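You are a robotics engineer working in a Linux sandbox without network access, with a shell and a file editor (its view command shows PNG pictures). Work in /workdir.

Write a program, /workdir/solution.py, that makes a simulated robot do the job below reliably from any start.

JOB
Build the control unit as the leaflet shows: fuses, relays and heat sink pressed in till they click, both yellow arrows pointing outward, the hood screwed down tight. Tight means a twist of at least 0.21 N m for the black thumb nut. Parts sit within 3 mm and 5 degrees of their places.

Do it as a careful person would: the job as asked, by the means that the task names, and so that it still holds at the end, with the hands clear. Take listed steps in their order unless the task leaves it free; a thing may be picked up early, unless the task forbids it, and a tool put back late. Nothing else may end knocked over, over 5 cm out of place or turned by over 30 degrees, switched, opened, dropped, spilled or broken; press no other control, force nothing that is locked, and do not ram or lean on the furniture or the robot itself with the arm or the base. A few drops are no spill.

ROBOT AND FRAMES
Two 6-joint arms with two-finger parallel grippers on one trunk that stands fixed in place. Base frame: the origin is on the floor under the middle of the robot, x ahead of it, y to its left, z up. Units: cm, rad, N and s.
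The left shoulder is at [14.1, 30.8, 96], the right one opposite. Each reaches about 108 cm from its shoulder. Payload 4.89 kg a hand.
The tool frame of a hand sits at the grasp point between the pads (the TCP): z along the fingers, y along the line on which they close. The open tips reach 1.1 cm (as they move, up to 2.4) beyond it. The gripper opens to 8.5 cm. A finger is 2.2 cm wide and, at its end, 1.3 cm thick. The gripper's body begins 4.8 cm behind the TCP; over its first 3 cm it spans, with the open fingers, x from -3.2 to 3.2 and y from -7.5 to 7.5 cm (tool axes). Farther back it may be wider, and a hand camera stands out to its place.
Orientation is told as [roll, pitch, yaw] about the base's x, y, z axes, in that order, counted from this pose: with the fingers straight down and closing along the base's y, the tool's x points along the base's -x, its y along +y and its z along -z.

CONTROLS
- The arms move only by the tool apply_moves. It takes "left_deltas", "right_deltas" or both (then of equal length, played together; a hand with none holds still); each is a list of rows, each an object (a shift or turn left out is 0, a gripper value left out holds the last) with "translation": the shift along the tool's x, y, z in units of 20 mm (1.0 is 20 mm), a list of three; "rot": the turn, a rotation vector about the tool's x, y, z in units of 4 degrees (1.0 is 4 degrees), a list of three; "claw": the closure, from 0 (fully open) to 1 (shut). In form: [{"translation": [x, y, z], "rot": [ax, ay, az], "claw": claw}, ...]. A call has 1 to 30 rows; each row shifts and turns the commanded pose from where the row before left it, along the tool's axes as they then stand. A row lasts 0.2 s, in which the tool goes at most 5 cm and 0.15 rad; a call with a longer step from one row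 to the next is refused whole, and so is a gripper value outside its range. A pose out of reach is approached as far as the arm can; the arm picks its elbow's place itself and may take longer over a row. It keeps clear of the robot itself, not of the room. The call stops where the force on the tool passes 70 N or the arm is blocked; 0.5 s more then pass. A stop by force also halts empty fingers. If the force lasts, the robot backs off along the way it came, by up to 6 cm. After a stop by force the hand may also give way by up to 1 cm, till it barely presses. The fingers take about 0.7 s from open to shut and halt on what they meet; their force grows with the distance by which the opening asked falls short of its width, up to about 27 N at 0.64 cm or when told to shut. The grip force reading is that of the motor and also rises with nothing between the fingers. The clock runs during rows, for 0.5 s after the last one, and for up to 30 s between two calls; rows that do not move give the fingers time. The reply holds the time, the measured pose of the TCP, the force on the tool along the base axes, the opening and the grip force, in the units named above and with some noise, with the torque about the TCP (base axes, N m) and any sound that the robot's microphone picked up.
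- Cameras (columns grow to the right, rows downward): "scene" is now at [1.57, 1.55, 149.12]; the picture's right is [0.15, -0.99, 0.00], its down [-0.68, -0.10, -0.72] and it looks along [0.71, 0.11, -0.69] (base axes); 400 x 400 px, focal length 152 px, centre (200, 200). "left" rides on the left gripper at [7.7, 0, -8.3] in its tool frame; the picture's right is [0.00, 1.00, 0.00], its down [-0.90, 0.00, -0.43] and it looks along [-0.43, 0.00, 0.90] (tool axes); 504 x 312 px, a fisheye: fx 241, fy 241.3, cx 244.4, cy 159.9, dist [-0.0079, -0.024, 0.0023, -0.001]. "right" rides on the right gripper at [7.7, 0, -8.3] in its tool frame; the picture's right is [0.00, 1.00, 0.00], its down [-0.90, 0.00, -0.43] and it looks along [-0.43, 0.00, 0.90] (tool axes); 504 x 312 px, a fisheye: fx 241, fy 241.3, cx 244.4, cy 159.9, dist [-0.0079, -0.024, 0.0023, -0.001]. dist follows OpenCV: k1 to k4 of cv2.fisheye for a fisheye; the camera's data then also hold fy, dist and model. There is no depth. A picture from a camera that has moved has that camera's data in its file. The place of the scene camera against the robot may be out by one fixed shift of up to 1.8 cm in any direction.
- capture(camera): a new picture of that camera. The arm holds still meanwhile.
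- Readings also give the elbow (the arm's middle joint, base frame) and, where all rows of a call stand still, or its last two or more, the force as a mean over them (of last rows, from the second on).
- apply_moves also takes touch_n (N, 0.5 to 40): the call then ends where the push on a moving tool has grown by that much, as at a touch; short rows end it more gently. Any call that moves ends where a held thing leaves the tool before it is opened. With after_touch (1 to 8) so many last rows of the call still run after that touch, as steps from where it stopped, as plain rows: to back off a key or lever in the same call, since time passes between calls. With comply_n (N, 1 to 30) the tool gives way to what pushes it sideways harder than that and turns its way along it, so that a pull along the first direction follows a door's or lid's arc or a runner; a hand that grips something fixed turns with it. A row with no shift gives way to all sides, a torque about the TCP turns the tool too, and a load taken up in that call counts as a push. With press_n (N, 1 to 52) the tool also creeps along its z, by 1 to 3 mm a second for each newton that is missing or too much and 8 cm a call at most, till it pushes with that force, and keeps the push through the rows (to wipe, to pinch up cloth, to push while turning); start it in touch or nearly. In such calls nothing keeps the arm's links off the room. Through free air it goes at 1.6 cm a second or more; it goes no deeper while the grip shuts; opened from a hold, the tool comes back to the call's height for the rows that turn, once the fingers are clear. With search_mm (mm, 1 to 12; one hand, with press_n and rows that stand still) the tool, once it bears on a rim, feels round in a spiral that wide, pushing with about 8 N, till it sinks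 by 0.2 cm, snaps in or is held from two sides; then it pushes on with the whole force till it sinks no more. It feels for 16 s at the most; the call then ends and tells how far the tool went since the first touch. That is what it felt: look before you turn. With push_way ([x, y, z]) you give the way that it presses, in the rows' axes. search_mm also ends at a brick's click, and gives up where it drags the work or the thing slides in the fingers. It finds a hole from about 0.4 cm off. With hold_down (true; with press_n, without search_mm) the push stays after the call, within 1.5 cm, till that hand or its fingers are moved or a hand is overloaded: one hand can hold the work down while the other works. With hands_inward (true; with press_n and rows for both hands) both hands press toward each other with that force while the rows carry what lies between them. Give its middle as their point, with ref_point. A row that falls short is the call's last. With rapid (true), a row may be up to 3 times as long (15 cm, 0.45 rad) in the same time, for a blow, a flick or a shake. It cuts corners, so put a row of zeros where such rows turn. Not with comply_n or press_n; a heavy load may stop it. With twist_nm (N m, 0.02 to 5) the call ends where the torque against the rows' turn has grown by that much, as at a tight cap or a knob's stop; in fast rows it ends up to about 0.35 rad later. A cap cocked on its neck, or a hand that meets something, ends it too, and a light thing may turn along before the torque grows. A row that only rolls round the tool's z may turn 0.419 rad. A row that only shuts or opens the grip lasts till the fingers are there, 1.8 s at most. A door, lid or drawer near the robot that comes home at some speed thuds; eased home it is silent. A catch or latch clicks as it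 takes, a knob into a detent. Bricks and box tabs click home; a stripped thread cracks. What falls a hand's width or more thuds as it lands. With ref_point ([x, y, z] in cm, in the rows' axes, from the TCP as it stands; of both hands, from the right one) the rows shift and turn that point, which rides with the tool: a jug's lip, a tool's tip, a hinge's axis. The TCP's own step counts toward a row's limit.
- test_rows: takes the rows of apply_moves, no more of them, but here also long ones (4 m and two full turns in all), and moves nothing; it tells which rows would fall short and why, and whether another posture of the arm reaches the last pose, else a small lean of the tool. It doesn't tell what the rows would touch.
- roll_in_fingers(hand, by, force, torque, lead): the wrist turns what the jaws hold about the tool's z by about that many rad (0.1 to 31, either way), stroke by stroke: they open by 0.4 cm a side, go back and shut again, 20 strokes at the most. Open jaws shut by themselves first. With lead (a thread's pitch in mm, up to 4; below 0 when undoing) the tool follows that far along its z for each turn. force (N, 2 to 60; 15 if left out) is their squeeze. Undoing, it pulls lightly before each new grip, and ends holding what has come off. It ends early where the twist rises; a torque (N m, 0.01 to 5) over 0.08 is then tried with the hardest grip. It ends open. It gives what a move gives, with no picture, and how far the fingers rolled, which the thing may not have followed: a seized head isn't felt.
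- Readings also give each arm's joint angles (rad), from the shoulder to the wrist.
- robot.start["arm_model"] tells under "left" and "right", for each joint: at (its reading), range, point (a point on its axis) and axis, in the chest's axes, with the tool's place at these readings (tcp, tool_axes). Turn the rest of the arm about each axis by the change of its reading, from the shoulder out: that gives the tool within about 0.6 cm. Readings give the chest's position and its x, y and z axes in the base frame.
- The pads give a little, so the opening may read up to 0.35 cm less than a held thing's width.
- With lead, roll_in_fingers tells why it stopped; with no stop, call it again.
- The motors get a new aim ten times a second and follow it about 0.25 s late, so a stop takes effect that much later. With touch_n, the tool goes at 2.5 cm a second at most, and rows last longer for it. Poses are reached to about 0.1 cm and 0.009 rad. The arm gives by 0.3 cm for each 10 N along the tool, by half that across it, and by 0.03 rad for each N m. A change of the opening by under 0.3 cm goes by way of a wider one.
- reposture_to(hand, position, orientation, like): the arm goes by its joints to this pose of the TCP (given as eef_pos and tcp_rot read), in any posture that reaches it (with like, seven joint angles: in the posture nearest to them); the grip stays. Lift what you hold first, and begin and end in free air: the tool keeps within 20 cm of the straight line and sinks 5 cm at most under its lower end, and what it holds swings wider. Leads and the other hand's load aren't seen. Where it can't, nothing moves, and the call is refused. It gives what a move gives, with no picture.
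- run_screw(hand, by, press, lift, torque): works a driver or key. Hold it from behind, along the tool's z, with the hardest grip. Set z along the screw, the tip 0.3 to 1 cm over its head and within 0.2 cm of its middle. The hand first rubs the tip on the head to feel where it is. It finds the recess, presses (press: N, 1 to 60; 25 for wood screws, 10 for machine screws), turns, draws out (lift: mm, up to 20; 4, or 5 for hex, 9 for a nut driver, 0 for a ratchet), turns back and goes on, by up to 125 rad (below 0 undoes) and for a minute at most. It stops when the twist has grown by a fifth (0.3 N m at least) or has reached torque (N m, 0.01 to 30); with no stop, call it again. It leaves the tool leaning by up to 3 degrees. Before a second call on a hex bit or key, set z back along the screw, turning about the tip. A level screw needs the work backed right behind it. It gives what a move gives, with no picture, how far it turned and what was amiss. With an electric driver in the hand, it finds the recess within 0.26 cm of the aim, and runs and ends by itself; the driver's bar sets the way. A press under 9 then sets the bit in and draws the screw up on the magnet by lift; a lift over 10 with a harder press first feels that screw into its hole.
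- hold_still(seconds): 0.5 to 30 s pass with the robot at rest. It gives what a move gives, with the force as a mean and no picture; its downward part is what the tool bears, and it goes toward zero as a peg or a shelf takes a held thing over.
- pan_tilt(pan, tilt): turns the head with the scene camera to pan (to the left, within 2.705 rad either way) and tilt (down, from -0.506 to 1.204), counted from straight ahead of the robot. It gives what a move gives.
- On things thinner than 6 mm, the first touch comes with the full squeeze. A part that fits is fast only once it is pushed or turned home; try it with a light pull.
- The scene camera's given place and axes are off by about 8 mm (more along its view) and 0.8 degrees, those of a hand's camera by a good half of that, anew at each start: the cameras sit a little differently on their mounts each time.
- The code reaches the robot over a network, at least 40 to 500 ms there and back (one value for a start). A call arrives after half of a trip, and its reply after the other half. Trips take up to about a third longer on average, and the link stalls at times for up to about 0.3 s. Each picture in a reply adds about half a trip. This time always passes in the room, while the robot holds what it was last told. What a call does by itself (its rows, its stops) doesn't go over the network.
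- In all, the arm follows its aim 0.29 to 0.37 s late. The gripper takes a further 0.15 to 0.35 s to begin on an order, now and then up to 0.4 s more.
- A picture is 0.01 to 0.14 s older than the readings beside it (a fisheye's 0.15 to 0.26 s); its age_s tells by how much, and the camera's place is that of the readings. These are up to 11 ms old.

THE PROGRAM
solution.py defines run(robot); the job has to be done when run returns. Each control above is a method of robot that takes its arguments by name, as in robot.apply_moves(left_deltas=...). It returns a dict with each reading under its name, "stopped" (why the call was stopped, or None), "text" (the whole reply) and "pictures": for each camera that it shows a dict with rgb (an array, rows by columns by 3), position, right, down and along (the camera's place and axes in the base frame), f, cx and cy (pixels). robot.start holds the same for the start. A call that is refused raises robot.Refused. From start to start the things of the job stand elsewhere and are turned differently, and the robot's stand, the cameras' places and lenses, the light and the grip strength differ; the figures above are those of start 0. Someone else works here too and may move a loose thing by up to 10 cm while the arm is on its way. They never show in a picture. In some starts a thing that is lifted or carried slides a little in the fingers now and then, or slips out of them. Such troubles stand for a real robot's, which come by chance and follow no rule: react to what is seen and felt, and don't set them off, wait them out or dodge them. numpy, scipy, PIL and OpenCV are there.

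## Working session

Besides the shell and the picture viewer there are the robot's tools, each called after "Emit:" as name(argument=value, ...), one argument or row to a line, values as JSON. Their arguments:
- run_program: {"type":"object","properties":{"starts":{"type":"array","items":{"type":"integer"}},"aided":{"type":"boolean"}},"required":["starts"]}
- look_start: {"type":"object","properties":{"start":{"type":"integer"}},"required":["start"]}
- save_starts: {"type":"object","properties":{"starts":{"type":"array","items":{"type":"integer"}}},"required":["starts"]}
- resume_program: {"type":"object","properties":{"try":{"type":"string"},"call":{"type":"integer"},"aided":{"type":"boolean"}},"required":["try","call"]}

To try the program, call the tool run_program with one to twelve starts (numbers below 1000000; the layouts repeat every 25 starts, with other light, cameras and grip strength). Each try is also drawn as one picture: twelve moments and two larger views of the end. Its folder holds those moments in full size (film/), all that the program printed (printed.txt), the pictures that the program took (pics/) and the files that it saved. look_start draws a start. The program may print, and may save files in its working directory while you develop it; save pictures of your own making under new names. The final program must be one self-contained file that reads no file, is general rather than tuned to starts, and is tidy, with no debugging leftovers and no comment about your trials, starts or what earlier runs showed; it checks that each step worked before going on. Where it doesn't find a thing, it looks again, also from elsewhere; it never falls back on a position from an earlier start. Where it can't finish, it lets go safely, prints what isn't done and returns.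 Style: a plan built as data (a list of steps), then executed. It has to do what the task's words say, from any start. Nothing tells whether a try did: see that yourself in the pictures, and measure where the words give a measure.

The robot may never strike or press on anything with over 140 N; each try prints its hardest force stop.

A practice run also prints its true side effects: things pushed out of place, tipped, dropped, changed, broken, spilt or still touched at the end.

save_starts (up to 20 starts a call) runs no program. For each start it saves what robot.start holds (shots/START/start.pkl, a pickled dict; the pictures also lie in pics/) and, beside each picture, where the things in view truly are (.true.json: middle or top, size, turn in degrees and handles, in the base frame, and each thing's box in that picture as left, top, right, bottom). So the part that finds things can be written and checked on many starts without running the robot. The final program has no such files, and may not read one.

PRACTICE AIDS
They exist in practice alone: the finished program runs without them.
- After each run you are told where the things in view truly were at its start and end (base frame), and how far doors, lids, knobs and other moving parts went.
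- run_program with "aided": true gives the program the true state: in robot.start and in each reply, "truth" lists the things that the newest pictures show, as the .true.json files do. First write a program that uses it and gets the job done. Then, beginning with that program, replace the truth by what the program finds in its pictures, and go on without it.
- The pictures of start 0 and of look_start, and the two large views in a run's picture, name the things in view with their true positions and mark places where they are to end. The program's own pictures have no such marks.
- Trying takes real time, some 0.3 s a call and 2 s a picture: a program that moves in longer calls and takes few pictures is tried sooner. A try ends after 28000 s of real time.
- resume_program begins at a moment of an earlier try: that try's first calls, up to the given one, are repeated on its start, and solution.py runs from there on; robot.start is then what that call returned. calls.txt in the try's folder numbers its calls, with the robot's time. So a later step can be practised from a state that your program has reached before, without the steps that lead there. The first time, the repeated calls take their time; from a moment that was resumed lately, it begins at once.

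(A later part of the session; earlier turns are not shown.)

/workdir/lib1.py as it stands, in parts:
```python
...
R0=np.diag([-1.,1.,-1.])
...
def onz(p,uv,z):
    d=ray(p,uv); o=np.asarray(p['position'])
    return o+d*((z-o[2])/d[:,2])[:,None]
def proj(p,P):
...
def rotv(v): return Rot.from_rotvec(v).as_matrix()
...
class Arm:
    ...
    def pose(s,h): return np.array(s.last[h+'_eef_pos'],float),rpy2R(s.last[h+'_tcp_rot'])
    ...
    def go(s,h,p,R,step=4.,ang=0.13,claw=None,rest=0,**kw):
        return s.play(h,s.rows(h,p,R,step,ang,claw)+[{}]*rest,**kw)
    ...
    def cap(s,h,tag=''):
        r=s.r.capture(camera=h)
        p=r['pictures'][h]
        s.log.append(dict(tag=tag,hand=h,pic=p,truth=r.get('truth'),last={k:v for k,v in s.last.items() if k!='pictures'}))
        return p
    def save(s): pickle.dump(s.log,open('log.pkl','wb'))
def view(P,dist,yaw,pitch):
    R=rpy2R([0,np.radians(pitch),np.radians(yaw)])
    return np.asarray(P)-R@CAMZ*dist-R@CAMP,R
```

```bash
cd /workdir; python3 -c "
import pickle,glob,numpy as np
np.set_printoptions(precision=3,suppress=True,linewidth=200)
D=pickle.load(open(sorted(glob.glob('runs/*/D.pkl'))[-1],'rb'))
for t,c,r,p,q,j in D: print(t,c,p,p-c,(q-r))
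"
```

```text
init [74. 21. 88.] [73.94 20.96 87.99] [-0.06 -0.04 -0.01] [-0.002 -0.002 -0.001]
ax0 [74.025 21.    88.   ] [73.96 20.96 88.08] [-0.065 -0.04   0.08 ] [ 0.    -0.002 -0.001]
ax0 [74.05 21.   88.  ] [74.06 20.98 88.06] [ 0.01 -0.02  0.06] [ 0.    -0.002 -0.001]
ax0 [74.075 21.    88.   ] [74.06 20.98 88.06] [-0.015 -0.02   0.06 ] [ 0.    -0.002 -0.001]
ax0 [74.1 21.  88. ] [74.06 20.98 88.06] [-0.04 -0.02  0.06] [ 0.    -0.002 -0.001]
ax0 [74.125 21.    88.   ] [74.06 20.98 88.06] [-0.065 -0.02   0.06 ] [ 0.    -0.002 -0.001]
ax0 [74.15 21.   88.  ] [74.14 21.01 88.08] [-0.01  0.01  0.08] [ 0.    -0.002 -0.001]
ax0 [74.175 21.    88.   ] [74.14 21.01 88.08] [-0.035  0.01   0.08 ] [ 0.    -0.002 -0.001]
ax0 [74.2 21.  88. ] [74.14 21.01 88.08] [-0.06  0.01  0.08] [ 0.    -0.002 -0.001]
ax0 [74.225 21.    88.   ] [74.14 21.01 88.08] [-0.085  0.01   0.08 ] [ 0.    -0.002 -0.001]
ax0 [74.25 21.   88.  ] [74.14 21.01 88.08] [-0.11  0.01  0.08] [ 0.    -0.002 -0.001]
ax0 [74.275 21.    88.   ] [74.23 21.01 88.08] [-0.045  0.01   0.08 ] [ 0.    -0.002 -0.001]
ax0 [74.3 21.  88. ] [74.24 21.01 88.08] [-0.06  0.01  0.08] [ 0.    -0.002 -0.001]
ax0 [74.325 21.    88.   ] [74.24 21.01 88.08] [-0.085  0.01   0.08 ] [ 0.    -0.002 -0.001]
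ax0 [74.35 21.   88.  ] [74.24 21.01 88.08] [-0.11  0.01  0.08] [ 0.    -0.002 -0.001]
ax-0 [74.325 21.    88.   ] [74.24 21.01 88.08] [-0.085  0.01   0.08 ] [ 0.    -0.002 -0.001]
ax-0 [74.3 21.  88. ] [74.24 21.01 88.08] [-0.06  0.01  0.08] [ 0.    -0.002 -0.001]
ax-0 [74.275 21.    88.   ] [74.24 21.01 88.08] [-0.035  0.01   0.08 ] [ 0.    -0.002 -0.001]
ax-0 [74.25 21.   88.  ] [74.24 21.01 88.08] [-0.01  0.01  0.08] [ 0.    -0.002 -0.001]
ax-0 [74.225 21.    88.   ] [74.17 21.   88.1 ] [-0.055  0.     0.1  ] [-0.002 -0.002 -0.001]
ax-0 [74.2 21.  88. ] [74.16 21.   88.1 ] [-0.04  0.    0.1 ] [ 0.    -0.002 -0.001]
ax-0 [74.175 21.    88.   ] [74.16 21.   88.1 ] [-0.015  0.     0.1  ] [ 0.    -0.002 -0.001]
ax-0 [74.15 21.   88.  ] [74.16 21.   88.1 ] [0.01 0.   0.1 ] [ 0.    -0.002 -0.001]
ax1 [74.15  21.025 88.   ] [74.16 21.   88.1 ] [ 0.01  -0.025  0.1  ] [ 0.    -0.002 -0.001]
ax1 [74.15 21.05 88.  ] [74.16 21.   88.1 ] [ 0.01 -0.05  0.1 ] [ 0.    -0.002 -0.001]
ax1 [74.15  21.075 88.   ] [74.16 21.   88.1 ] [ 0.01  -0.075  0.1  ] [ 0.    -0.002 -0.001]
ax1 [74.15 21.1  88.  ] [74.12 21.1  88.06] [-0.03  0.    0.06] [-0.002 -0.002 -0.001]
ax1 [74.15  21.125 88.   ] [74.11 21.1  88.06] [-0.04  -0.025  0.06 ] [-0.002 -0.002 -0.001]
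ax1 [74.15 21.15 88.  ] [74.11 21.1  88.06] [-0.04 -0.05  0.06] [ 0.    -0.002 -0.001]
ax1 [74.15  21.175 88.   ] [74.11 21.1  88.06] [-0.04  -0.075  0.06 ] [ 0.    -0.002 -0.001]
ax1 [74.15 21.2  88.  ] [74.1  21.19 88.08] [-0.05 -0.01  0.08] [-0.002 -0.002 -0.001]
ax1 [74.15  21.225 88.   ] [74.1  21.18 88.08] [-0.05  -0.045  0.08 ] [ 0.    -0.002 -0.001]
ax1 [74.15 21.25 88.  ] [74.1  21.18 88.08] [-0.05 -0.07  0.08] [ 0.    -0.002 -0.001]
ax1 [74.15  21.275 88.   ] [74.1  21.18 88.08] [-0.05  -0.095  0.08 ] [ 0.    -0.002 -0.001]
ax1 [74.15 21.3  88.  ] [74.1  21.18 88.08] [-0.05 -0.12  0.08] [ 0.    -0.002 -0.001]
ax1 [74.15  21.325 88.   ] [74.06 21.3  88.08] [-0.09  -0.025  0.08 ] [-0.002 -0.002 -0.001]
ax1 [74.15 21.35 88.  ] [74.06 21.3  88.08] [-0.09 -0.05  0.08] [ 0.    -0.002 -0.001]
ax-1 [74.15  21.325 88.   ] [74.06 21.3  88.08] [-0.09  -0.025  0.08 ] [ 0.    -0.002 -0.001]
ax-1 [74.15 21.3  88.  ] [74.06 21.3  88.08] [-0.09  0.    0.08] [ 0.    -0.002 -0.001]
ax-1 [74.15  21.275 88.   ] [74.09 21.19 88.09] [-0.06  -0.085  0.09 ] [ 0.    -0.002 -0.001]
ax-1 [74.15 21.25 88.  ] [74.1  21.19 88.09] [-0.05 -0.06  0.09] [ 0.    -0.002 -0.001]
ax-1 [74.15  21.225 88.   ] [74.1  21.19 88.09] [-0.05  -0.035  0.09 ] [ 0.    -0.002 -0.001]
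ax-1 [74.15 21.2  88.  ] [74.09 21.19 88.09] [-0.06 -0.01  0.09] [ 0.    -0.002 -0.001]
ax-1 [74.15  21.175 88.   ] [74.12 21.09 88.06] [-0.03  -0.085  0.06 ] [ 0.    -0.002 -0.001]
ax-1 [74.15 21.15 88.  ] [74.12 21.1  88.07] [-0.03 -0.05  0.07] [ 0.    -0.002 -0.001]
ax2 [74.15  21.15  88.025] [74.12 21.1  88.07] [-0.03  -0.05   0.045] [ 0.    -0.002 -0.001]
ax2 [74.15 21.15 88.05] [74.12 21.1  88.07] [-0.03 -0.05  0.02] [ 0.    -0.002 -0.001]
ax2 [74.15  21.15  88.075] [74.12 21.1  88.07] [-0.03  -0.05  -0.005] [ 0.    -0.002 -0.001]
ax2 [74.15 21.15 88.1 ] [74.12 21.1  88.07] [-0.03 -0.05 -0.03] [ 0.    -0.002 -0.001]
ax2 [74.15  21.15  88.125] [74.12 21.1  88.07] [-0.03  -0.05  -0.055] [ 0.    -0.002 -0.001]
ax2 [74.15 21.15 88.15] [74.12 21.1  88.07] [-0.03 -0.05 -0.08] [ 0.    -0.002 -0.001]
ax2 [74.15  21.15  88.175] [74.11 21.09 88.19] [-0.04  -0.06   0.015] [ 0.    -0.002 -0.001]
ax2 [74.15 21.15 88.2 ] [74.11 21.09 88.19] [-0.04 -0.06 -0.01] [ 0.    -0.002 -0.001]
ax2 [74.15  21.15  88.225] [74.13 21.09 88.25] [-0.02  -0.06   0.025] [ 0.    -0.002 -0.001]
ax2 [74.15 21.15 88.25] [74.13 21.09 88.24] [-0.02 -0.06 -0.01] [ 0.    -0.002 -0.001]
ax2 [74.15  21.15  88.275] [74.13 21.09 88.24] [-0.02  -0.06  -0.035] [ 0.    -0.002 -0.001]
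ax2 [74.15 21.15 88.3 ] [74.13 21.09 88.24] [-0.02 -0.06 -0.06] [ 0.    -0.002 -0.001]
ax2 [74.15  21.15  88.325] [74.13 21.09 88.24] [-0.02  -0.06  -0.085] [ 0.    -0.002 -0.001]
ax2 [74.15 21.15 88.35] [74.13 21.09 88.38] [-0.02 -0.06  0.03] [ 0.    -0.002 -0.001]
ax-2 [74.15  21.15  88.325] [74.13 21.09 88.38] [-0.02  -0.06   0.055] [ 0.    -0.002 -0.001]
ax-2 [74.15 21.15 88.3 ] [74.1  21.11 88.28] [-0.05 -0.04 -0.02] [ 0.    -0.002 -0.001]
ax-2 [74.15  21.15  88.275] [74.1  21.11 88.28] [-0.05  -0.04   0.005] [ 0.    -0.002 -0.001]
ax-2 [74.15 21.15 88.25] [74.1  21.11 88.28] [-0.05 -0.04  0.03] [ 0.    -0.002 -0.001]
ax-2 [74.15  21.15  88.225] [74.1  21.11 88.28] [-0.05  -0.04   0.055] [ 0.    -0.002 -0.001]
ax-2 [74.15 21.15 88.2 ] [74.1  21.11 88.28] [-0.05 -0.04  0.08] [ 0.    -0.002 -0.001]
ax-2 [74.15  21.15  88.175] [74.13 21.09 88.17] [-0.02  -0.06  -0.005] [ 0.    -0.002 -0.001]
ax-2 [74.15 21.15 88.15] [74.13 21.09 88.16] [-0.02 -0.06  0.01] [ 0.    -0.002 -0.001]
rand [74.213 21.084 88.47 ] [74.24 21.03 88.49] [ 0.027 -0.054  0.02 ] [ 0.    -0.002 -0.001]
rand [74.265 20.816 88.651] [74.19 20.81 88.67] [-0.075 -0.006  0.019] [ 0.    -0.002 -0.001]
rand [74.917 21.29  88.299] [74.81 21.28 88.39] [-0.107 -0.01   0.091] [-0.002 -0.002 -0.001]
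rand [74.285 20.978 88.32 ] [74.25 20.99 88.35] [-0.035  0.012  0.03 ] [ 0.    -0.002 -0.001]
rand [73.122 20.869 87.697] [73.08 20.83 87.69] [-0.042 -0.039 -0.007] [-0.002 -0.004 -0.001]
rand [72.756 20.596 87.539] [72.68 20.62 87.6 ] [-0.076  0.024  0.061] [ 0.    -0.002 -0.001]
rand [72.962 21.118 87.474] [72.89 21.09 87.51] [-0.072 -0.028  0.036] [-0.002 -0.002 -0.001]
rand [73.645 20.785 87.65 ] [73.62 20.77 87.68] [-0.025 -0.015  0.03 ] [ 0.    -0.002 -0.001]
rand [74.097 20.832 87.278] [74.11 20.77 87.4 ] [ 0.013 -0.062  0.122] [ 0.    -0.002 -0.001]
rand [73.636 20.603 87.389] [73.63 20.54 87.4 ] [-0.006 -0.063  0.011] [ 0.    -0.002 -0.001]
rand [73.131 20.499 87.309] [73.11 20.5  87.31] [-0.021  0.001  0.001] [-0.002 -0.004 -0.001]
rand [73.401 20.606 87.487] [73.38 20.54 87.53] [-0.021 -0.066  0.043] [ 0.    -0.002 -0.001]
rand [73.075 20.541 87.879] [73.08 20.46 87.89] [ 0.005 -0.081  0.011] [-0.002 -0.004 -0.001]
rand [73.821 19.912 88.636] [73.77 19.88 88.7 ] [-0.051 -0.032  0.064] [ 0.    -0.002 -0.001]
rand [74.494 20.302 88.768] [74.43 20.26 88.81] [-0.064 -0.042  0.042] [-0.002 -0.002 -0.001]
rand [74.337 21.031 89.748] [74.24 21.01 89.77] [-0.097 -0.021  0.022] [ 0.    -0.002 -0.001]
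rand [75.238 21.689 89.927] [75.18 21.65 89.98] [-0.058 -0.039  0.053] [-0.002 -0.002 -0.001]
rand [74.634 21.687 90.255] [74.63 21.64 90.3 ] [-0.004 -0.047  0.045] [-0.002 -0.002 -0.001]
rand [73.99  21.884 90.47 ] [73.87 21.86 90.47] [-0.12  -0.024  0.   ] [-0.002 -0.002 -0.001]
rand [74.338 21.292 90.139] [74.31 21.21 90.21] [-0.028 -0.082  0.071] [-0.002 -0.002 -0.001]
rand [74.12  20.707 91.009] [74.09 20.71 91.04] [-0.03   0.003  0.031] [ 0.    -0.002 -0.001]
rand [73.872 20.872 90.879] [73.84 20.88 90.94] [-0.032  0.008  0.061] [-0.002 -0.002 -0.001]
rand [74.663 21.532 91.196] [74.54 21.49 91.25] [-0.123 -0.042  0.054] [-0.002 -0.002 -0.001]
rand [73.562 21.558 91.538] [73.53 21.5  91.57] [-0.032 -0.058  0.032] [ 0.    -0.002 -0.001]
rand [74.064 21.249 92.449] [73.95 21.18 92.44] [-0.114 -0.069 -0.009] [ 0.    -0.002 -0.001]
big [68.782 18.603 96.189] [68.77 18.55 96.24] [-0.012 -0.053  0.051] [ 0.    -0.002 -0.001]
back [74.064 21.249 92.449] [74.1  21.25 92.46] [0.036 0.001 0.011] [ 0.    -0.002 -0.001]
tiny [74.065 21.249 92.449] [74.09 21.24 92.48] [ 0.025 -0.009  0.031] [-0.002 -0.002 -0.001]
tiny [74.064 21.249 92.449] [74.09 21.25 92.48] [0.026 0.001 0.031] [ 0.    -0.002 -0.001]
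big [74.26  29.259 93.203] [74.26 29.17 93.22] [ 0.    -0.089  0.017] [-0.002 -0.002 -0.001]
back [74.064 21.249 92.449] [74.08 21.23 92.6 ] [ 0.016 -0.019  0.151] [ 0.    -0.002 -0.001]
tiny [74.065 21.249 92.449] [74.08 21.25 92.61] [0.015 0.001 0.161] [-0.002 -0.002 -0.001]
tiny [74.064 21.249 92.449] [74.08 21.25 92.61] [0.016 0.001 0.161] [ 0.    -0.002 -0.001]
big [71.531 19.739 96.813] [71.45 19.75 96.91] [-0.081  0.011  0.097] [ 0.    -0.002 -0.001]
back [74.064 21.249 92.449] [74.04 21.27 92.5 ] [-0.024  0.021  0.051] [-0.002 -0.002 -0.001]
tiny [74.065 21.249 92.449] [74.03 21.27 92.51] [-0.035  0.021  0.061] [-0.002 -0.002 -0.001]
tiny [74.064 21.249 92.449] [74.03 21.27 92.51] [-0.034  0.021  0.061] [ 0.    -0.002 -0.001]
big [68.953 23.771 94.774] [68.95 23.77 94.84] [-0.003 -0.001  0.066] [-0.002 -0.002 -0.001]
back [74.064 21.249 92.449] [74.08 21.14 92.49] [ 0.016 -0.109  0.041] [ 0.    -0.002 -0.001]
tiny [74.065 21.249 92.449] [74.07 21.15 92.5 ] [ 0.005 -0.099  0.051] [-0.002 -0.002 -0.001]
tiny [74.064 21.249 92.449] [74.07 21.15 92.5 ] [ 0.006 -0.099  0.051] [ 0.    -0.002 -0.001]
big [79.242 18.231 99.205] [79.1  18.26 99.29] [-0.142  0.029  0.085] [ 0.    -0.002 -0.001]
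back [74.064 21.249 92.449] [74.04 21.22 92.48] [-0.024 -0.029  0.031] [-0.002 -0.002 -0.001]
tiny [74.065 21.249 92.449] [74.05 21.21 92.47] [-0.015 -0.039  0.021] [ 0.    -0.002 -0.001]
tiny [74.064 21.249 92.449] [74.05 21.21 92.48] [-0.014 -0.039  0.031] [ 0.    -0.002 -0.001]
big [72.914 27.547 94.18 ] [72.92 27.45 94.19] [ 0.006 -0.097  0.01 ] [-0.002 -0.002 -0.001]
back [74.064 21.249 92.449] [74.02 21.23 92.45] [-0.044 -0.019  0.001] [ 0.    -0.002 -0.001]
tiny [74.065 21.249 92.449] [74.01 21.23 92.46] [-0.055 -0.019  0.011] [-0.002 -0.002 -0.001]
tiny [74.064 21.249 92.449] [74.01 21.23 92.46] [-0.054 -0.019  0.011] [ 0.    -0.002 -0.001]
big [71.122 22.248 96.575] [71.11 22.18 96.59] [-0.012 -0.068  0.015] [-0.002 -0.002 -0.001]
back [74.064 21.249 92.449] [74.07 21.21 92.52] [ 0.006 -0.039  0.071] [-0.002 -0.002 -0.001]
tiny [74.065 21.249 92.449] [74.06 21.21 92.53] [-0.005 -0.039  0.081] [-0.002 -0.002 -0.001]
tiny [74.064 21.249 92.449] [74.06 21.21 92.52] [-0.004 -0.039  0.071] [ 0.    -0.002 -0.001]
big [74.708 18.907 97.814] [74.68 18.85 97.87] [-0.028 -0.057  0.056] [ 0.    -0.002 -0.001]
back [74.064 21.249 92.449] [74.03 21.23 92.42] [-0.034 -0.019 -0.029] [-0.002 -0.002 -0.001]
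tiny [74.065 21.249 92.449] [74.03 21.22 92.42] [-0.035 -0.029 -0.029] [-0.002 -0.002 -0.001]
tiny [74.064 21.249 92.449] [74.03 21.22 92.42] [-0.034 -0.029 -0.029] [-0.002 -0.002 -0.001]
rz [74.064 21.249 92.449] [74.03 21.22 92.42] [-0.034 -0.029 -0.029] [ 0.    -0.002  0.001]
rz [74.064 21.249 92.449] [74.03 21.23 92.42] [-0.034 -0.019 -0.029] [ 0.    -0.002  0.003]
rz [74.064 21.249 92.449] [74.03 21.23 92.42] [-0.034 -0.019 -0.029] [ 0.    -0.002  0.005]
rz [74.064 21.249 92.449] [74.01 21.2  92.52] [-0.054 -0.049  0.071] [-0.001 -0.002 -0.001]
rz [74.064 21.249 92.449] [74.01 21.2  92.51] [-0.054 -0.049  0.061] [ 0.    -0.002  0.001]
rz [74.064 21.249 92.449] [74.01 21.2  92.51] [-0.054 -0.049  0.061] [-0.001 -0.002  0.003]
rz [74.064 21.249 92.449] [74.01 21.2  92.51] [-0.054 -0.049  0.061] [-0.001 -0.002  0.005]
rz [74.064 21.249 92.449] [74.01 21.2  92.51] [-0.054 -0.049  0.061] [-0.002 -0.002 -0.002]
rz [74.064 21.249 92.449] [74.01 21.2  92.51] [-0.054 -0.049  0.061] [-0.002 -0.002 -0.   ]
rz [74.064 21.249 92.449] [74.01 21.2  92.51] [-0.054 -0.049  0.061] [-0.002 -0.002  0.002]
rx [74.064 21.249 92.449] [74.01 21.2  92.51] [-0.054 -0.049  0.061] [-0.    -0.002  0.002]
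rx [74.064 21.249 92.449] [74.01 21.2  92.51] [-0.054 -0.049  0.061] [ 0.002 -0.002  0.002]
rx [74.064 21.249 92.449] [74.01 21.2  92.51] [-0.054 -0.049  0.061] [ 0.004 -0.002  0.002]
rx [74.064 21.249 92.449] [74.01 21.21 92.51] [-0.054 -0.039  0.061] [-0.001 -0.     0.002]
rx [74.064 21.249 92.449] [74.01 21.21 92.52] [-0.054 -0.039  0.071] [0.001 0.    0.002]
rx [74.064 21.249 92.449] [74.01 21.21 92.51] [-0.054 -0.039  0.061] [ 0.003 -0.     0.002]
rx [74.064 21.249 92.449] [74.01 21.21 92.52] [-0.054 -0.039  0.071] [0.005 0.    0.002]
rx [74.064 21.249 92.449] [74.01 21.22 92.52] [-0.054 -0.029  0.071] [-0.001  0.002  0.002]
rx [74.064 21.249 92.449] [74.01 21.22 92.52] [-0.054 -0.029  0.071] [0.001 0.002 0.002]
rx [74.064 21.249 92.449] [74.01 21.22 92.52] [-0.054 -0.029  0.071] [0.003 0.002 0.002]
```

```bash
cd /workdir; cat > ba0.py <<'E'
# quick photometric hand-eye calibration on the chassis plane / board plane, only to get rectified views
from lib1 import *
from scipy.optimize import least_squares
def corr(p,c):
    A=np.array([p['right'],p['down'],p['along']]).T
    q=dict(p); q['position']=p['position']+A@c[:3]; B=A@rotv(c[3:6])
    q['right'],q['down'],q['along']=B.T
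    return q
def ortho(p,c,yaw,z,X,Y,res):
    xs=np.arange(X[0],X[1],1/res)+.5/res; ys=np.arange(Y[1],Y[0],-1/res)-.5/res
    gx,gy=np.meshgrid(xs,ys); a=np.radians(yaw)
    P=np.stack([c[0]+gx*np.cos(a)-gy*np.sin(a),c[1]+gx*np.sin(a)+gy*np.cos(a),gx*0+z],-1)
    uv=proj(p,P).astype(np.float32)
    return cv2.remap(p['rgb'],uv[...,0],uv[...,1],cv2.INTER_CUBIC)
def grid(im,X,Y,res,step=1):
    im=im.copy()
    for x in np.arange(np.ceil(X[0]),X[1],step):
        u=int((x-X[0])*res)
        for y in np.arange(np.ceil(Y[0]),Y[1],step):
            v=int((Y[1]-y)*res); cv2.drawMarker(im,(u,v),(255,0,0),cv2.MARKER_CROSS,5 if (x and y) else 12)
        cv2.putText(im,'%g'%x,(u-5,12),0,.4,(255,0,255))
    for y in np.arange(np.ceil(Y[0]),Y[1],step): cv2.putText(im,'%g'%y,(2,int((Y[1]-y)*res)+4),0,.4,(255,0,255))
    return im
if __name__=='__main__':
    L=pickle.load(open('runs/005_start1/log.pkl','rb'))
    ims=[grid(ortho(L[i]['pic'],[74.7,21],-90,74.3,(-13,13),(-7.5,7.5),30),(-13,13),(-7.5,7.5),30) for i in (0,1,3,5)]
    cv2.imwrite('/tmp/a.png',np.vstack([np.hstack(ims[:2]),np.hstack(ims[2:])])[...,::-1])
    L=pickle.load(open('runs/006_start6/log.pkl','rb'))
    L=[l for l in L if l['tag']=='board']
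    ims=[grid(ortho(L[i]['pic'],[70.1,45],93,74.2,(-8,8),(-6,6),48),(-8,8),(-6,6),48) for i in (0,1,3,4)]
    cv2.imwrite('/tmp/b.png',np.vstack([np.hstack(ims[:2]),np.hstack(ims[2:])])[...,::-1])
E
python3 ba0.py
```

```text
(no output)
```

View /tmp/a.png

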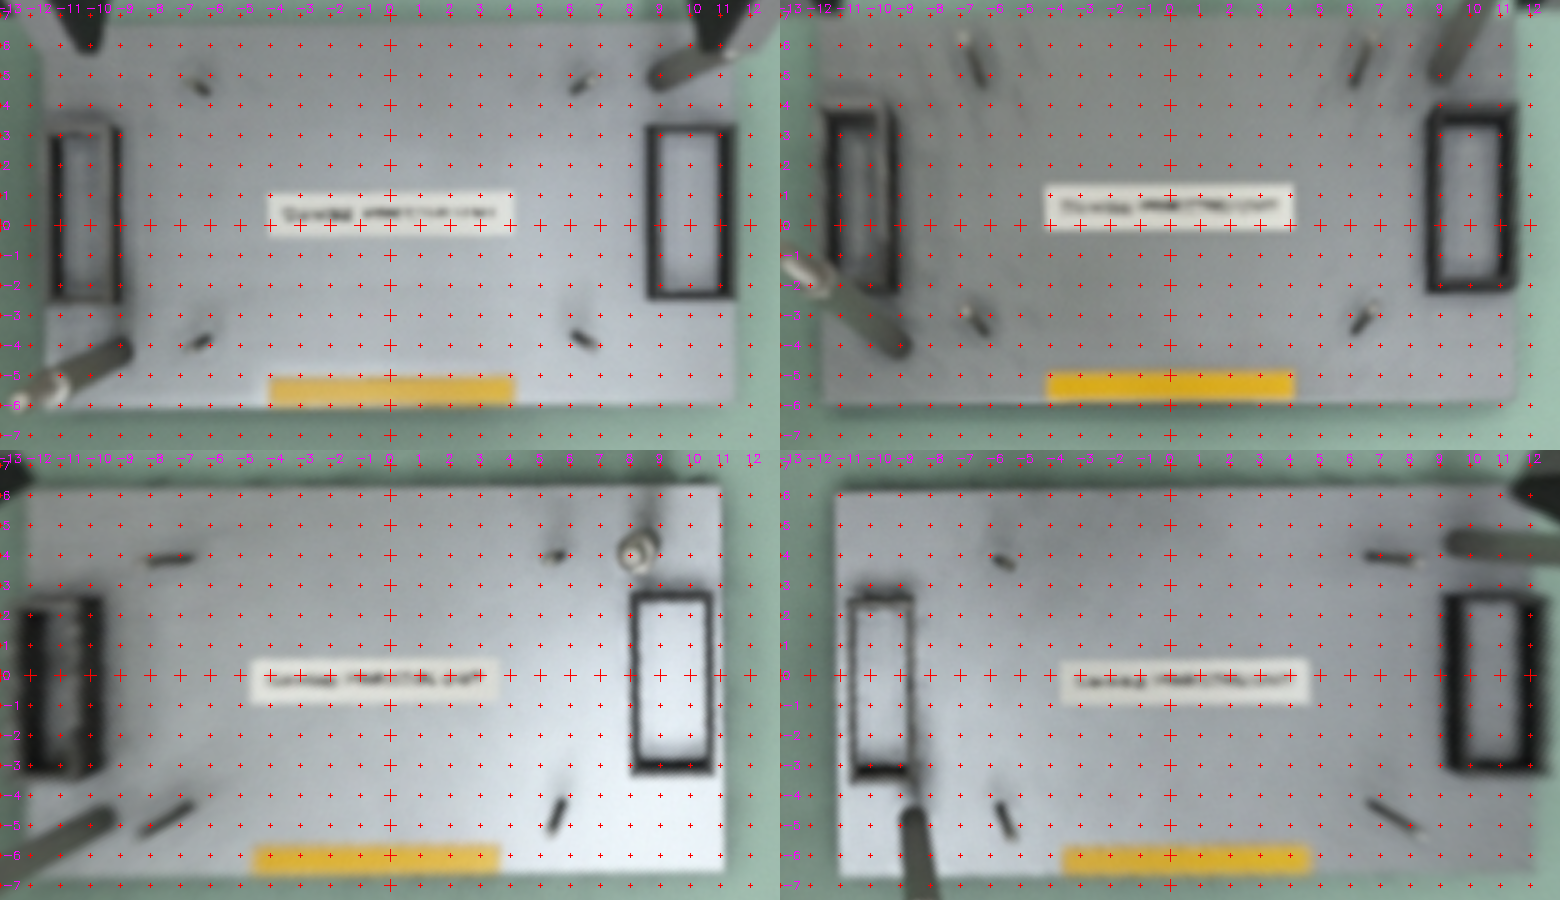

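View /tmp/b.png

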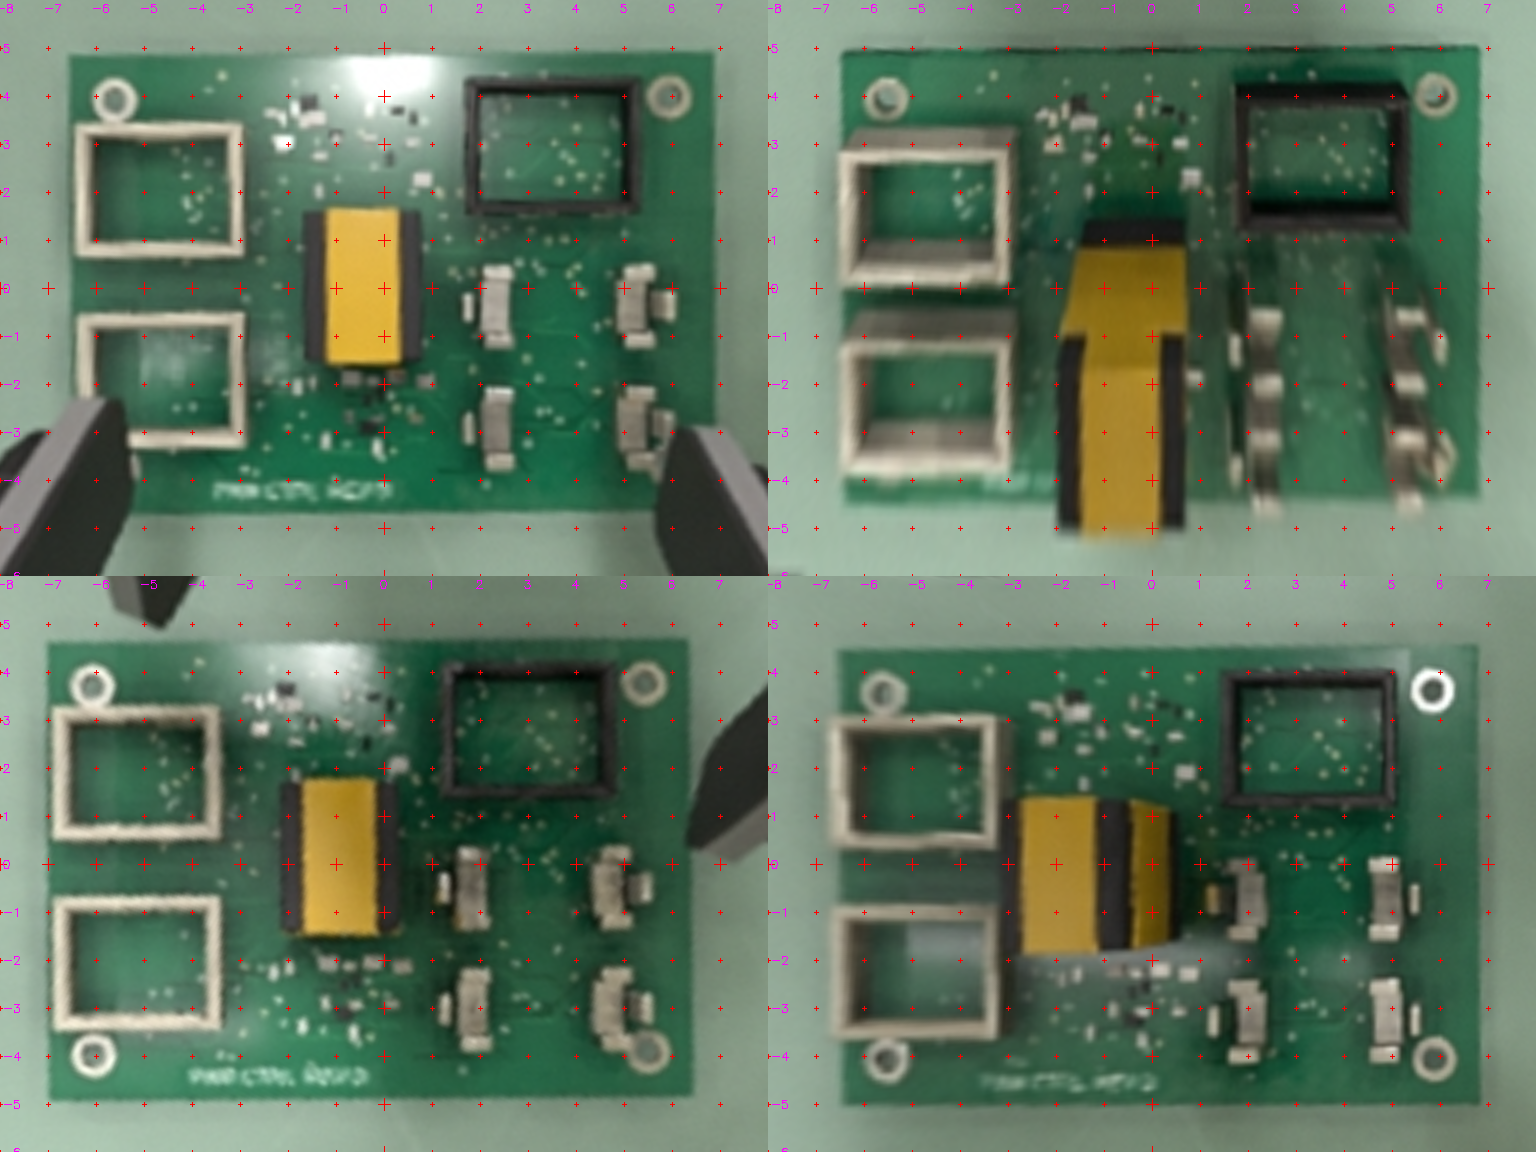

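```bash
mkdir -p /workdir/src && cd /workdir && cat > src/a_geom.py <<'E'
import cv2
import numpy as np
from scipy.spatial.transform import Rotation

# ---------------------------------------------------------------- geometry

DOWN = np.diag([-1.0, 1.0, -1.0])        # the tool's axes with the fingers straight down


def turn(vector):
    """The rotation matrix of a rotation vector."""
    return cv2.Rodrigues(np.asarray(vector, float))[0]


def frame(position=(0, 0, 0), rotation=None):
    T = np.eye(4)
    T[:3, 3] = position
    if rotation is not None:
        T[:3, :3] = rotation
    return T


def flat(x, y, z, yaw=0.0):
    """The frame of something that stands upright."""
    return frame((x, y, z), turn((0, 0, yaw)))


def nudge(six):
    return frame(six[:3], turn(six[3:6]))


def inv(T):
    return frame(-T[:3, :3].T @ T[:3, 3], T[:3, :3].T)


def put(T, points):
    return np.asarray(points, float) @ T[:3, :3].T + T[:3, 3]


def wrap(angle, period=2 * np.pi):
    return (angle + period / 2) % period - period / 2


def heading(T):
    return float(np.arctan2(T[1, 0], T[0, 0]))


def unit(angle):
    return np.array([np.cos(angle), np.sin(angle)])


def hand_axes(yaw, lean=(0.0, 0.0)):
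    """Tool axes for a turn about the vertical and a lean of the fingers toward (x, y), in rad."""
    return turn((lean[1], -lean[0], 0)) @ turn((0, 0, yaw)) @ DOWN


def yaw_and_lean(R):
    along = R[:3, 2]
    level = np.hypot(along[0], along[1])
    lean = along[:2] * (np.arctan2(level, -along[2]) / level if level > 1e-9 else 1.0)
    return heading(turn((lean[1], -lean[0], 0)).T @ R[:3, :3] @ DOWN), lean


def pose_error(T, goal):
    """Shift and rotation vector (base axes) that take T to goal."""
    return np.r_[goal[:3, 3] - T[:3, 3], Rotation.from_matrix(goal[:3, :3] @ T[:3, :3].T).as_rotvec()]

E
cat > eng0.py <<'E'
exec(open('/workdir/src/a_geom.py').read())
import pickle
class Shape:
    def __init__(s,gap=0.25,counts=None):
        s.gap=gap; s.P=[]; s.T=[]; s.solids=[]; s.tubes=[]; s.counts=counts; s.made=[]; s.id=[]
    def _n(s,length):
        n=s.counts[len(s.made)] if s.counts else max(1,int(round(length/s.gap)))
        s.made.append(n); s.id+= [len(s.made)]*n; return n
    def line(s,a,b,trim=0.12):
        a=np.array(a,float); b=np.array(b,float); L=np.linalg.norm(b-a); t=(b-a)/L
        trim=min(trim,L/4)
        n=s._n(L); f=trim+(np.arange(n)+.5)/n*(L-2*trim)
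        s.P.append(a+f[:,None]*t); s.T.append(np.tile(t,(n,1))); return s
    def outline(s,pts,z):
        for a,b in zip(pts,list(pts[1:])+[pts[0]]): s.line((*a,z),(*b,z))
        return s
    def rect(s,x,y,sx,sy,z):
        return s.outline([(x-sx/2,y-sy/2),(x+sx/2,y-sy/2),(x+sx/2,y+sy/2),(x-sx/2,y+sy/2)],z)
    def circle(s,c,r,axis=2):
        n=s._n(max(2*np.pi*r,10*s.gap)); a=(np.arange(n)+.5)/n*2*np.pi
        u,v=np.eye(3)[(axis+1)%3],np.eye(3)[(axis+2)%3]
        s.P.append(np.array(c)+r*(np.cos(a)[:,None]*u+np.sin(a)[:,None]*v)); s.T.append(-np.sin(a)[:,None]*u+np.cos(a)[:,None]*v); return s
    def block(s,x,y,sx,sy,z0,z1):
        s.solids.append((np.r_[np.eye(3),-np.eye(3)],np.array([x+sx/2,y+sy/2,z1,sx/2-x,sy/2-y,-z0]))); return s
    def box(s,x,y,sx,sy,z0,z1,foot=True):
        s.block(x,y,sx,sy,z0,z1).rect(x,y,sx,sy,z1)
        if foot: s.rect(x,y,sx,sy,z0)
        for i in (-.5,.5):
            for j in (-.5,.5): s.line((x+i*sx,y+j*sy,z0),(x+i*sx,y+j*sy,z1))
        return s
    def rod(s,c,r,length,axis=2,ends=(1,1),sides=True):
        c=np.array(c,float); w=np.eye(3)[axis]; u,v=np.eye(3)[(axis+1)%3],np.eye(3)[(axis+2)%3]
        a=np.arange(16)/16*2*np.pi; N=np.r_[np.cos(a)[:,None]*u+np.sin(a)[:,None]*v,[w,-w]]
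        s.solids.append((N,N@c+np.r_[[r*.98]*16,length,0]))
        if ends[0]: s.circle(c,r,axis)
        if ends[1]: s.circle(c+w*length,r,axis)
        if sides:
            n=s.counts[len(s.made)] if s.counts else max(1,int(round(length/s.gap))); s.made.append(n)
            s.tubes.append((c,w,r,length,n))
        return s
    def edges(s,eye):
        P=list(s.P); T=list(s.T)
        for c,w,r,L,n in s.tubes:
            d=eye-c; d=d-w*(d@w); D=max(np.linalg.norm(d),r*1.01); d/=D; k=r/D
            f=(np.arange(n)+.75)/(n+.5)*L
            for sg in (-1,1):
                P.append(c+r*(k*d+sg*np.sqrt(1-k*k)*np.cross(w,d))+f[:,None]*w); T.append(np.tile(w,(n,1)))
        return np.vstack(P),np.vstack(T)
def hidden(P,eye,solids,grow=-0.01):
    out=np.zeros(len(P),bool); D=eye-P
    for N,b in solids:
        gap=b+grow-P@N.T; rate=D@N.T
        with np.errstate(divide='ignore',invalid='ignore'): t=gap/rate
        enter=np.where(rate<0,t,0).max(1); leave=np.where(rate>0,t,np.where((rate==0)&(gap<0),-1,1)).min(1)
        out|=np.maximum(enter,0)<np.minimum(leave,1)
    return out
def tip(w): return 1.1+np.sqrt(5.75**2-(3.7-(8.54-w)/2)**2)-4.4
def fingers(w):
    s=Shape(); t=tip(w)
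    for sg in (-1,1):
        s.block(0,sg*(w/2+.5),2.2,1.,t-4,t); s.block(0,sg*(w/2+1.3),1.8,1.2,t-4,t-0.9); s.block(0,sg*(w/2+2.2),3.9,4.4,t-8,t-3.6)
    return s.solids
MOUNT=frame((7.69,0,-8.3),np.array([[0,1,0],[-.9027,0,-.4303],[-.4303,0,.9027]]).T)
def pixels(p,q,k=(0,0,0)):
    r=np.hypot(q[...,0],q[...,1]); th=np.arctan2(r,q[...,2]); t2=th*th; d=p['dist']
    s=th*(1+t2*(d[0]+t2*(d[1]+t2*(d[2]+t2*d[3]))))/np.maximum(r,1e-9)*(1+k[0])
    return np.stack([p['cx']+k[1]+p['f']*q[...,0]*s,p['cy']+k[2]+p['fy']*q[...,1]*s],-1)
def given(p):
    R=np.array([p['right'],p['down'],p['along']]).T; U,_,V=np.linalg.svd(R)
    return frame(p['position'],U@V)
def measure(img,uv,n,reach):
    st=np.arange(-reach-1,reach+1.01,0.5); t=n[:,::-1]*[1,-1]
    S=0
    for o in (-1,0,1):
        m=(uv[:,None]+n[:,None]*st[None,:,None]+t[:,None]*o*.7).astype(np.float32)
        S=S+cv2.remap(img,m[...,0],m[...,1],cv2.INTER_CUBIC)/3
    g=np.linalg.norm(S[:,2:]-S[:,:-2],axis=2); st=st[1:-1]
    a,b,c=g[:,:-2],g[:,1:-1],g[:,2:]
    sc=np.where((b>=a)&(b>c),b*np.exp(-.5*(st[1:-1]/(reach*.6))**2),0)
    i=sc.argmax(1); r=np.arange(len(uv)); a,b,c=a[r,i],b[r,i],c[r,i]
    off=st[1:-1][i]+0.25*(a-c)/np.minimum(a-2*b+c,-1e-6)
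    return off,np.where(sc[r,i]>0,b,0)
def solve(views,build,x0,sig,reaches=(6,4,3,2,2,1.5),verbose=True):
    """views: dicts with pic,width; build(x,view,counts)->(shape,T_cam_obj,T_cam_tool,k)"""
    x=np.array(x0,float); sig=np.array(sig,float); free=np.flatnonzero(sig>0)
    for reach in reaches:
        obs=[]
        for v in views:
            sh,T,Tt,k=build(x,v,None); eye=inv(T)[:3,3]; P,Tn=sh.edges(eye); q=put(T,P)
            uv=pixels(v['pic'],q,k); t=pixels(v['pic'],put(T,P+.01*Tn),k)-uv; ln=np.linalg.norm(t,axis=1); t/=ln[:,None]+1e-12; n=t[:,::-1]*[1,-1]
            ok=~hidden(P,eye,sh.solids)&~hidden(put(inv(Tt),q),inv(Tt)[:3,3],fingers(v['width']),0.2)&(uv[:,0]>25)&(uv[:,0]<470)&(uv[:,1]>6)&(uv[:,1]<305)&(ln>0.03)
            img=v.setdefault('img',cv2.GaussianBlur(v['pic']['rgb'].astype(np.float32),(0,0),0.6))
            off,g=measure(img,uv[ok],n[ok],reach)
            obs.append((ok,uv[ok]+n[ok]*off[:,None],n[ok],np.clip((g-3)/15,0,1),sh.made))
            v['uv']=uv[ok]; v['m']=obs[-1][1]; v['w']=obs[-1][3]
        def res(x):
            out=[]
            for v,(ok,m,n,w,cn) in zip(views,obs):
                sh,T,Tt,k=build(x,v,cn); P,_=sh.edges(inv(T)[:3,3])
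                out.append(((pixels(v['pic'],put(T,P[ok]),k)-m)*n).sum(1))
            return np.concatenate(out)
        r=res(x); W=np.concatenate([o[3] for o in obs])
        J=np.stack([(res(x+np.eye(len(x))[i]*1e-4)-r)/1e-4 for i in free],1)
        d=np.zeros(len(free))
        for it in range(12):
            e=r+J@d; w=W/(1+(e/max(0.3,reach/6))**2)**1.5/0.3**2
            H=J.T@(J*w[:,None])+np.diag(sig[free]**-2)
            d=-np.linalg.solve(H,J.T@(w*r)+(x-x0)[free]/sig[free]**2)
        x[free]+=d
        if verbose: print('reach',reach,'n',len(r),'median',np.median(np.abs(e[W>.5])).round(3),'inl',np.mean((np.abs(e)<.5)&(W>.3)).round(2))
    sd=np.zeros(len(x)); sd[free]=np.sqrt(np.diag(np.linalg.inv(H)))
    return x,sd
def overlay(views,out,f=4,cols=3,size=None):
    ims=[]
    for v in views:
        uv=v['uv']; c=(uv.min(0)+uv.max(0))/2; h=size or (np.ptp(uv,axis=0).max()/2+8)
        S=500; f=S/(2*h); M=np.array([[f,0,S/2-f*c[0]],[0,f,S/2-f*c[1]]])
        im=cv2.warpAffine(v['pic']['rgb'],M,(S,S),flags=cv2.INTER_CUBIC)
        for a,b,w in zip(uv@M[:,:2].T+M[:,2],v['m']@M[:,:2].T+M[:,2],v['w']):
            if w>.2: cv2.line(im,tuple(map(int,np.round(a))),tuple(map(int,np.round(b))),(0,255,255))
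            cv2.circle(im,tuple(map(int,np.round(a))),1,(255,0,0),-1)
        ims.append(im)
    while len(ims)%cols: ims.append(ims[0]*0)
    cv2.imwrite(out,np.vstack([np.hstack(ims[i:i+cols]) for i in range(0,len(ims),cols)])[...,::-1])
class Par:
    def __init__(s): s.n=[];s.v=[];s.s=[]
    def add(s,n,v,sig): s.n.append(n);s.v.append(v);s.s.append(sig)
    def many(s,sig,**kw):
        for k,v in kw.items(): s.add(k,v,sig)
    def d(s,x): return dict(zip(s.n,x))
    def show(s,x,sd): print('  '.join('%s=%.3f(%.3f)'%(n,v,e) if abs(v)>.05 else '%s=%.4f(%.4f)'%(n,v,e) for n,v,e in zip(s.n,x,sd)))
def load(run,*tags):
    return [dict(pic=l['pic'],tag=l['tag'],hand=l['hand'],width=l['last'][l['hand']+'_gripper_width'],G=given(l['pic']),last=l['last']) for l in pickle.load(open(run+'/log.pkl','rb')) if l['tag'] in tags]
E
cat > m1.py <<'E'
from eng0 import *
V=load('runs/005_start1','chassis','chassisL','chassisR')
p=Par()
p.many(.7,cx=0,cy=0,cz=0); p.many(.01,ra=0,rb=0,rc=0)
p.many(.5,x=74.7,y=21); p.add('z',74,0); p.add('yaw',-np.pi/2,.02)
p.many(0,L=22.6); p.many(.1,W=12.6,h=.3,lx=8,ly=1.4,sx=8,sy=.9,s0=-5.75)
p.many(0,k0=0,k1=0,k2=0)
def build(x,v,cn):
    d=p.d(x); s=Shape(.5,cn)
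    s.block(0,0,d['L'],d['W'],0,d['h']).rect(0,0,d['L'],d['W'],d['h']).rect(0,0,d['lx'],d['ly'],d['h']).rect(0,d['s0'],d['sx'],d['sy'],d['h'])
    for sg in (-1,1):
        s.block(sg*10,0,3,6.2,0,1.3); s.block(sg*8.7,sg*4.3,1.2,1.2,0,8)
    C=v['G']@nudge(x[:6])
    return s,inv(C)@flat(d['x'],d['y'],d['z'],d['yaw']),inv(C)@v['G']@inv(MOUNT),(d['k0'],d['k1'],d['k2'])
x,sd=solve(V,build,p.v,p.s,(8,8,6,4,3,2,2,1.5)); p.show(x,sd)
overlay([V[i] for i in (0,3,6,8,11,16)],'/tmp/a.png')
p.s[-3:]=[.02,3,3]
x2,sd=solve(V,build,x,p.s,(2,1.5,1.5)); p.show(x2,sd)
E
python3 m1.py
```

```text
reach 8 n 2869 median 0.275 inl 0.65
reach 8 n 2908 median 0.265 inl 0.69
reach 6 n 2905 median 0.247 inl 0.73
reach 4 n 2907 median 0.235 inl 0.73
reach 3 n 2910 median 0.231 inl 0.73
reach 2 n 2910 median 0.224 inl 0.72
reach 2 n 2909 median 0.227 inl 0.72
reach 1.5 n 2910 median 0.222 inl 0.72
cx=0.334(0.009)  cy=-0.236(0.009)  cz=0.231(0.009)  ra=0.0052(0.0003)  rb=-0.0120(0.0004)  rc=0.0044(0.0002)  x=74.734(0.001)  y=21.000(0.003)  z=74.000(0.000)  yaw=-1.570(0.000)  L=22.600(0.000)  W=12.564(0.005)  h=0.532(0.004)  lx=8.020(0.010)  ly=1.436(0.004)  sx=7.965(0.012)  sy=0.932(0.004)  s0=-5.810(0.003)  k0=0.0000(0.0000)  k1=0.0000(0.0000)  k2=0.0000(0.0000)
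reach 2 n 2910 median 0.225 inl 0.72
reach 1.5 n 2902 median 0.219 inl 0.72
reach 1.5 n 2901 median 0.22 inl 0.72
cx=0.311(0.010)  cy=-0.222(0.010)  cz=0.088(0.032)  ra=0.0035(0.0010)  rb=-0.0188(0.0018)  rc=0.0043(0.0002)  x=74.733(0.001)  y=21.003(0.003)  z=74.000(0.000)  yaw=-1.570(0.000)  L=22.600(0.000)  W=12.587(0.006)  h=0.532(0.004)  lx=8.022(0.011)  ly=1.437(0.004)  sx=7.974(0.014)  sy=0.937(0.004)  s0=-5.820(0.003)  k0=0.0041(0.0011)  k1=-1.861(0.444)  k2=0.529(0.244)
```

View /tmp/a.png

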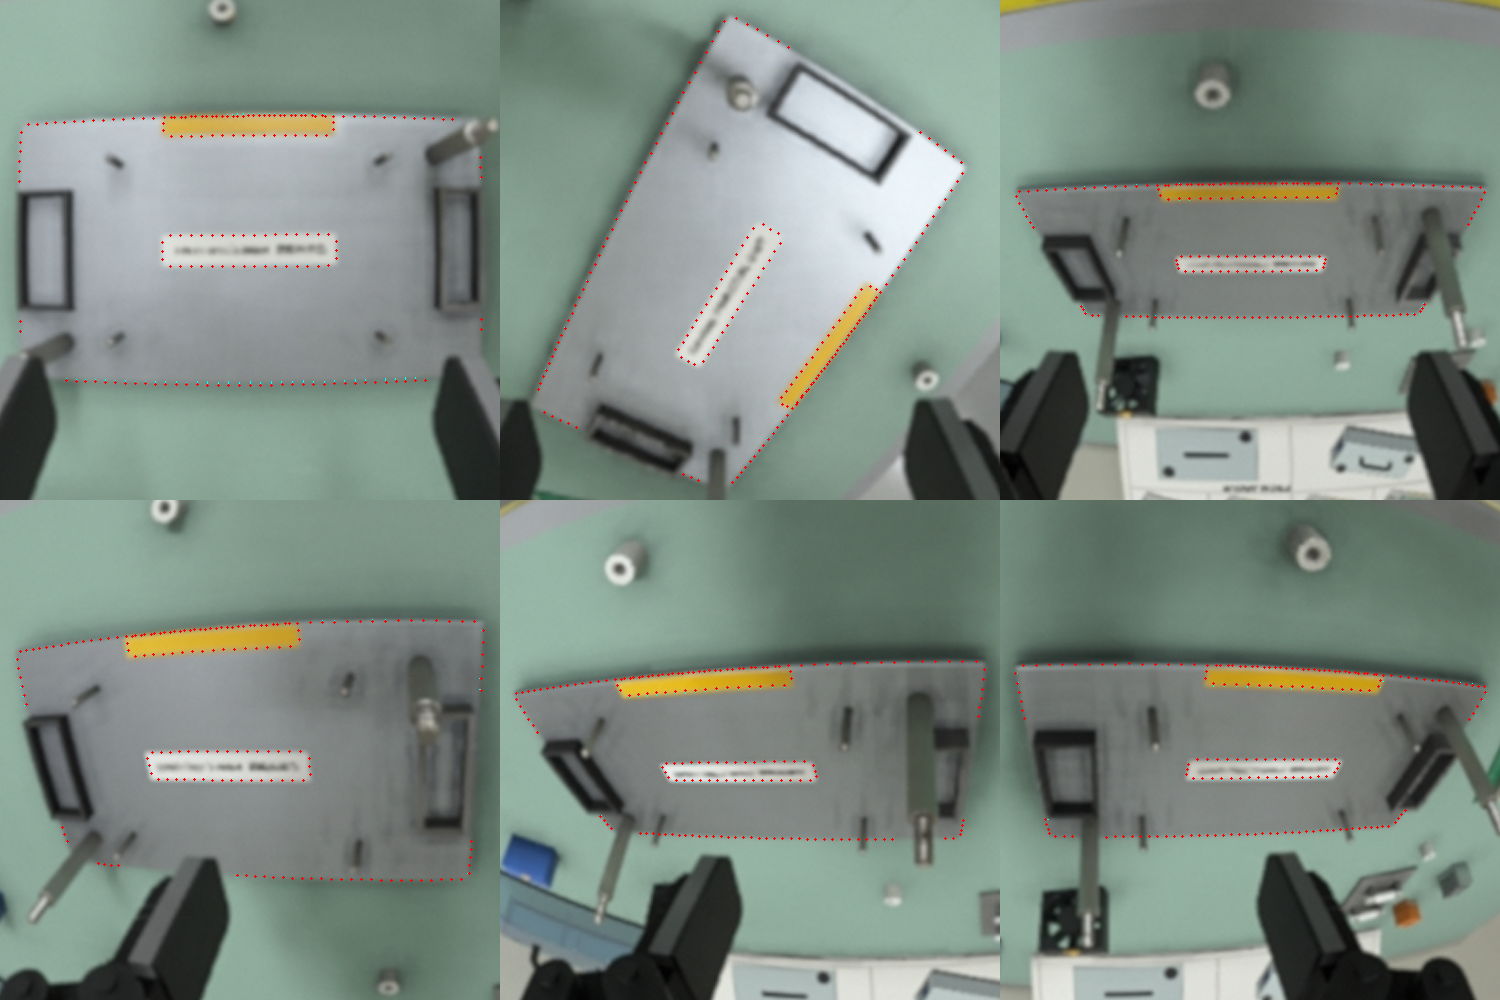

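```bash
cd /workdir; (cat lib1.py; cat <<'E'
def run(robot):
    a=Arm(robot)
    def shots(h,P,d,tag,vs):
        for yaw,pitch in vs:
            p,R=view(P,d,yaw,pitch)
            p0,_=a.pose(h)
            if min(p0[2],p[2])<86:
                a.go(h,[p0[0],p0[1],max(p0[2],86)],a.pose(h)[1])
                a.go(h,[p[0],p[1],max(p[2],86)],R)
            a.go(h,p,R,rest=4); a.cap(h,tag)
    a.go('right',[60,-45,102],R0)
    shots('left',[74.7,21,74.5],23,'chassis',[(0,25),(0,0),(0,-22),(90,0),(150,20),(-90,0),(-90,25),(-150,0)])
    shots('left',[78.9,27.2,75],15,'stud',[(0,25),(0,-25),(-90,0),(-45,-30)])
    shots('left',[70.5,14.8,75],15,'stud',[(0,25),(0,-25),(90,0),(160,-20)])
    shots('left',[70.4,29.8,81],14,'pillar',[(0,25),(0,-30),(-90,-20),(90,-20)])
    shots('left',[74.7,31,75.5],19.5,'pocket',[(0,25),(-90,25),(-90,0),(160,0)])
    shots('left',[74.7,11,75.5],19.5,'pocket',[(0,25),(90,25),(90,0),(0,-10)])
    shots('left',[70.1,48.7,75],13.5,'clip',[(0,25),(90,-30),(90,0),(90,25),(-90,-35)])
    shots('left',[75.1,-5.6,75],13,'nut',[(-30,-40),(-30,-15)])
    a.go('left',[70,0,95],R0)
    a.go('left',[60,55,102],R0)
    shots('right',[74.7,18,74.5],26,'chassisR',[(40,0),(40,-20),(90,-10),(0,-10),(130,0),(-40,0)])
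    a.go('right',[70,-20,102],R0)
    a.save()
E
) > solution.py
```

```text
(no output)
```

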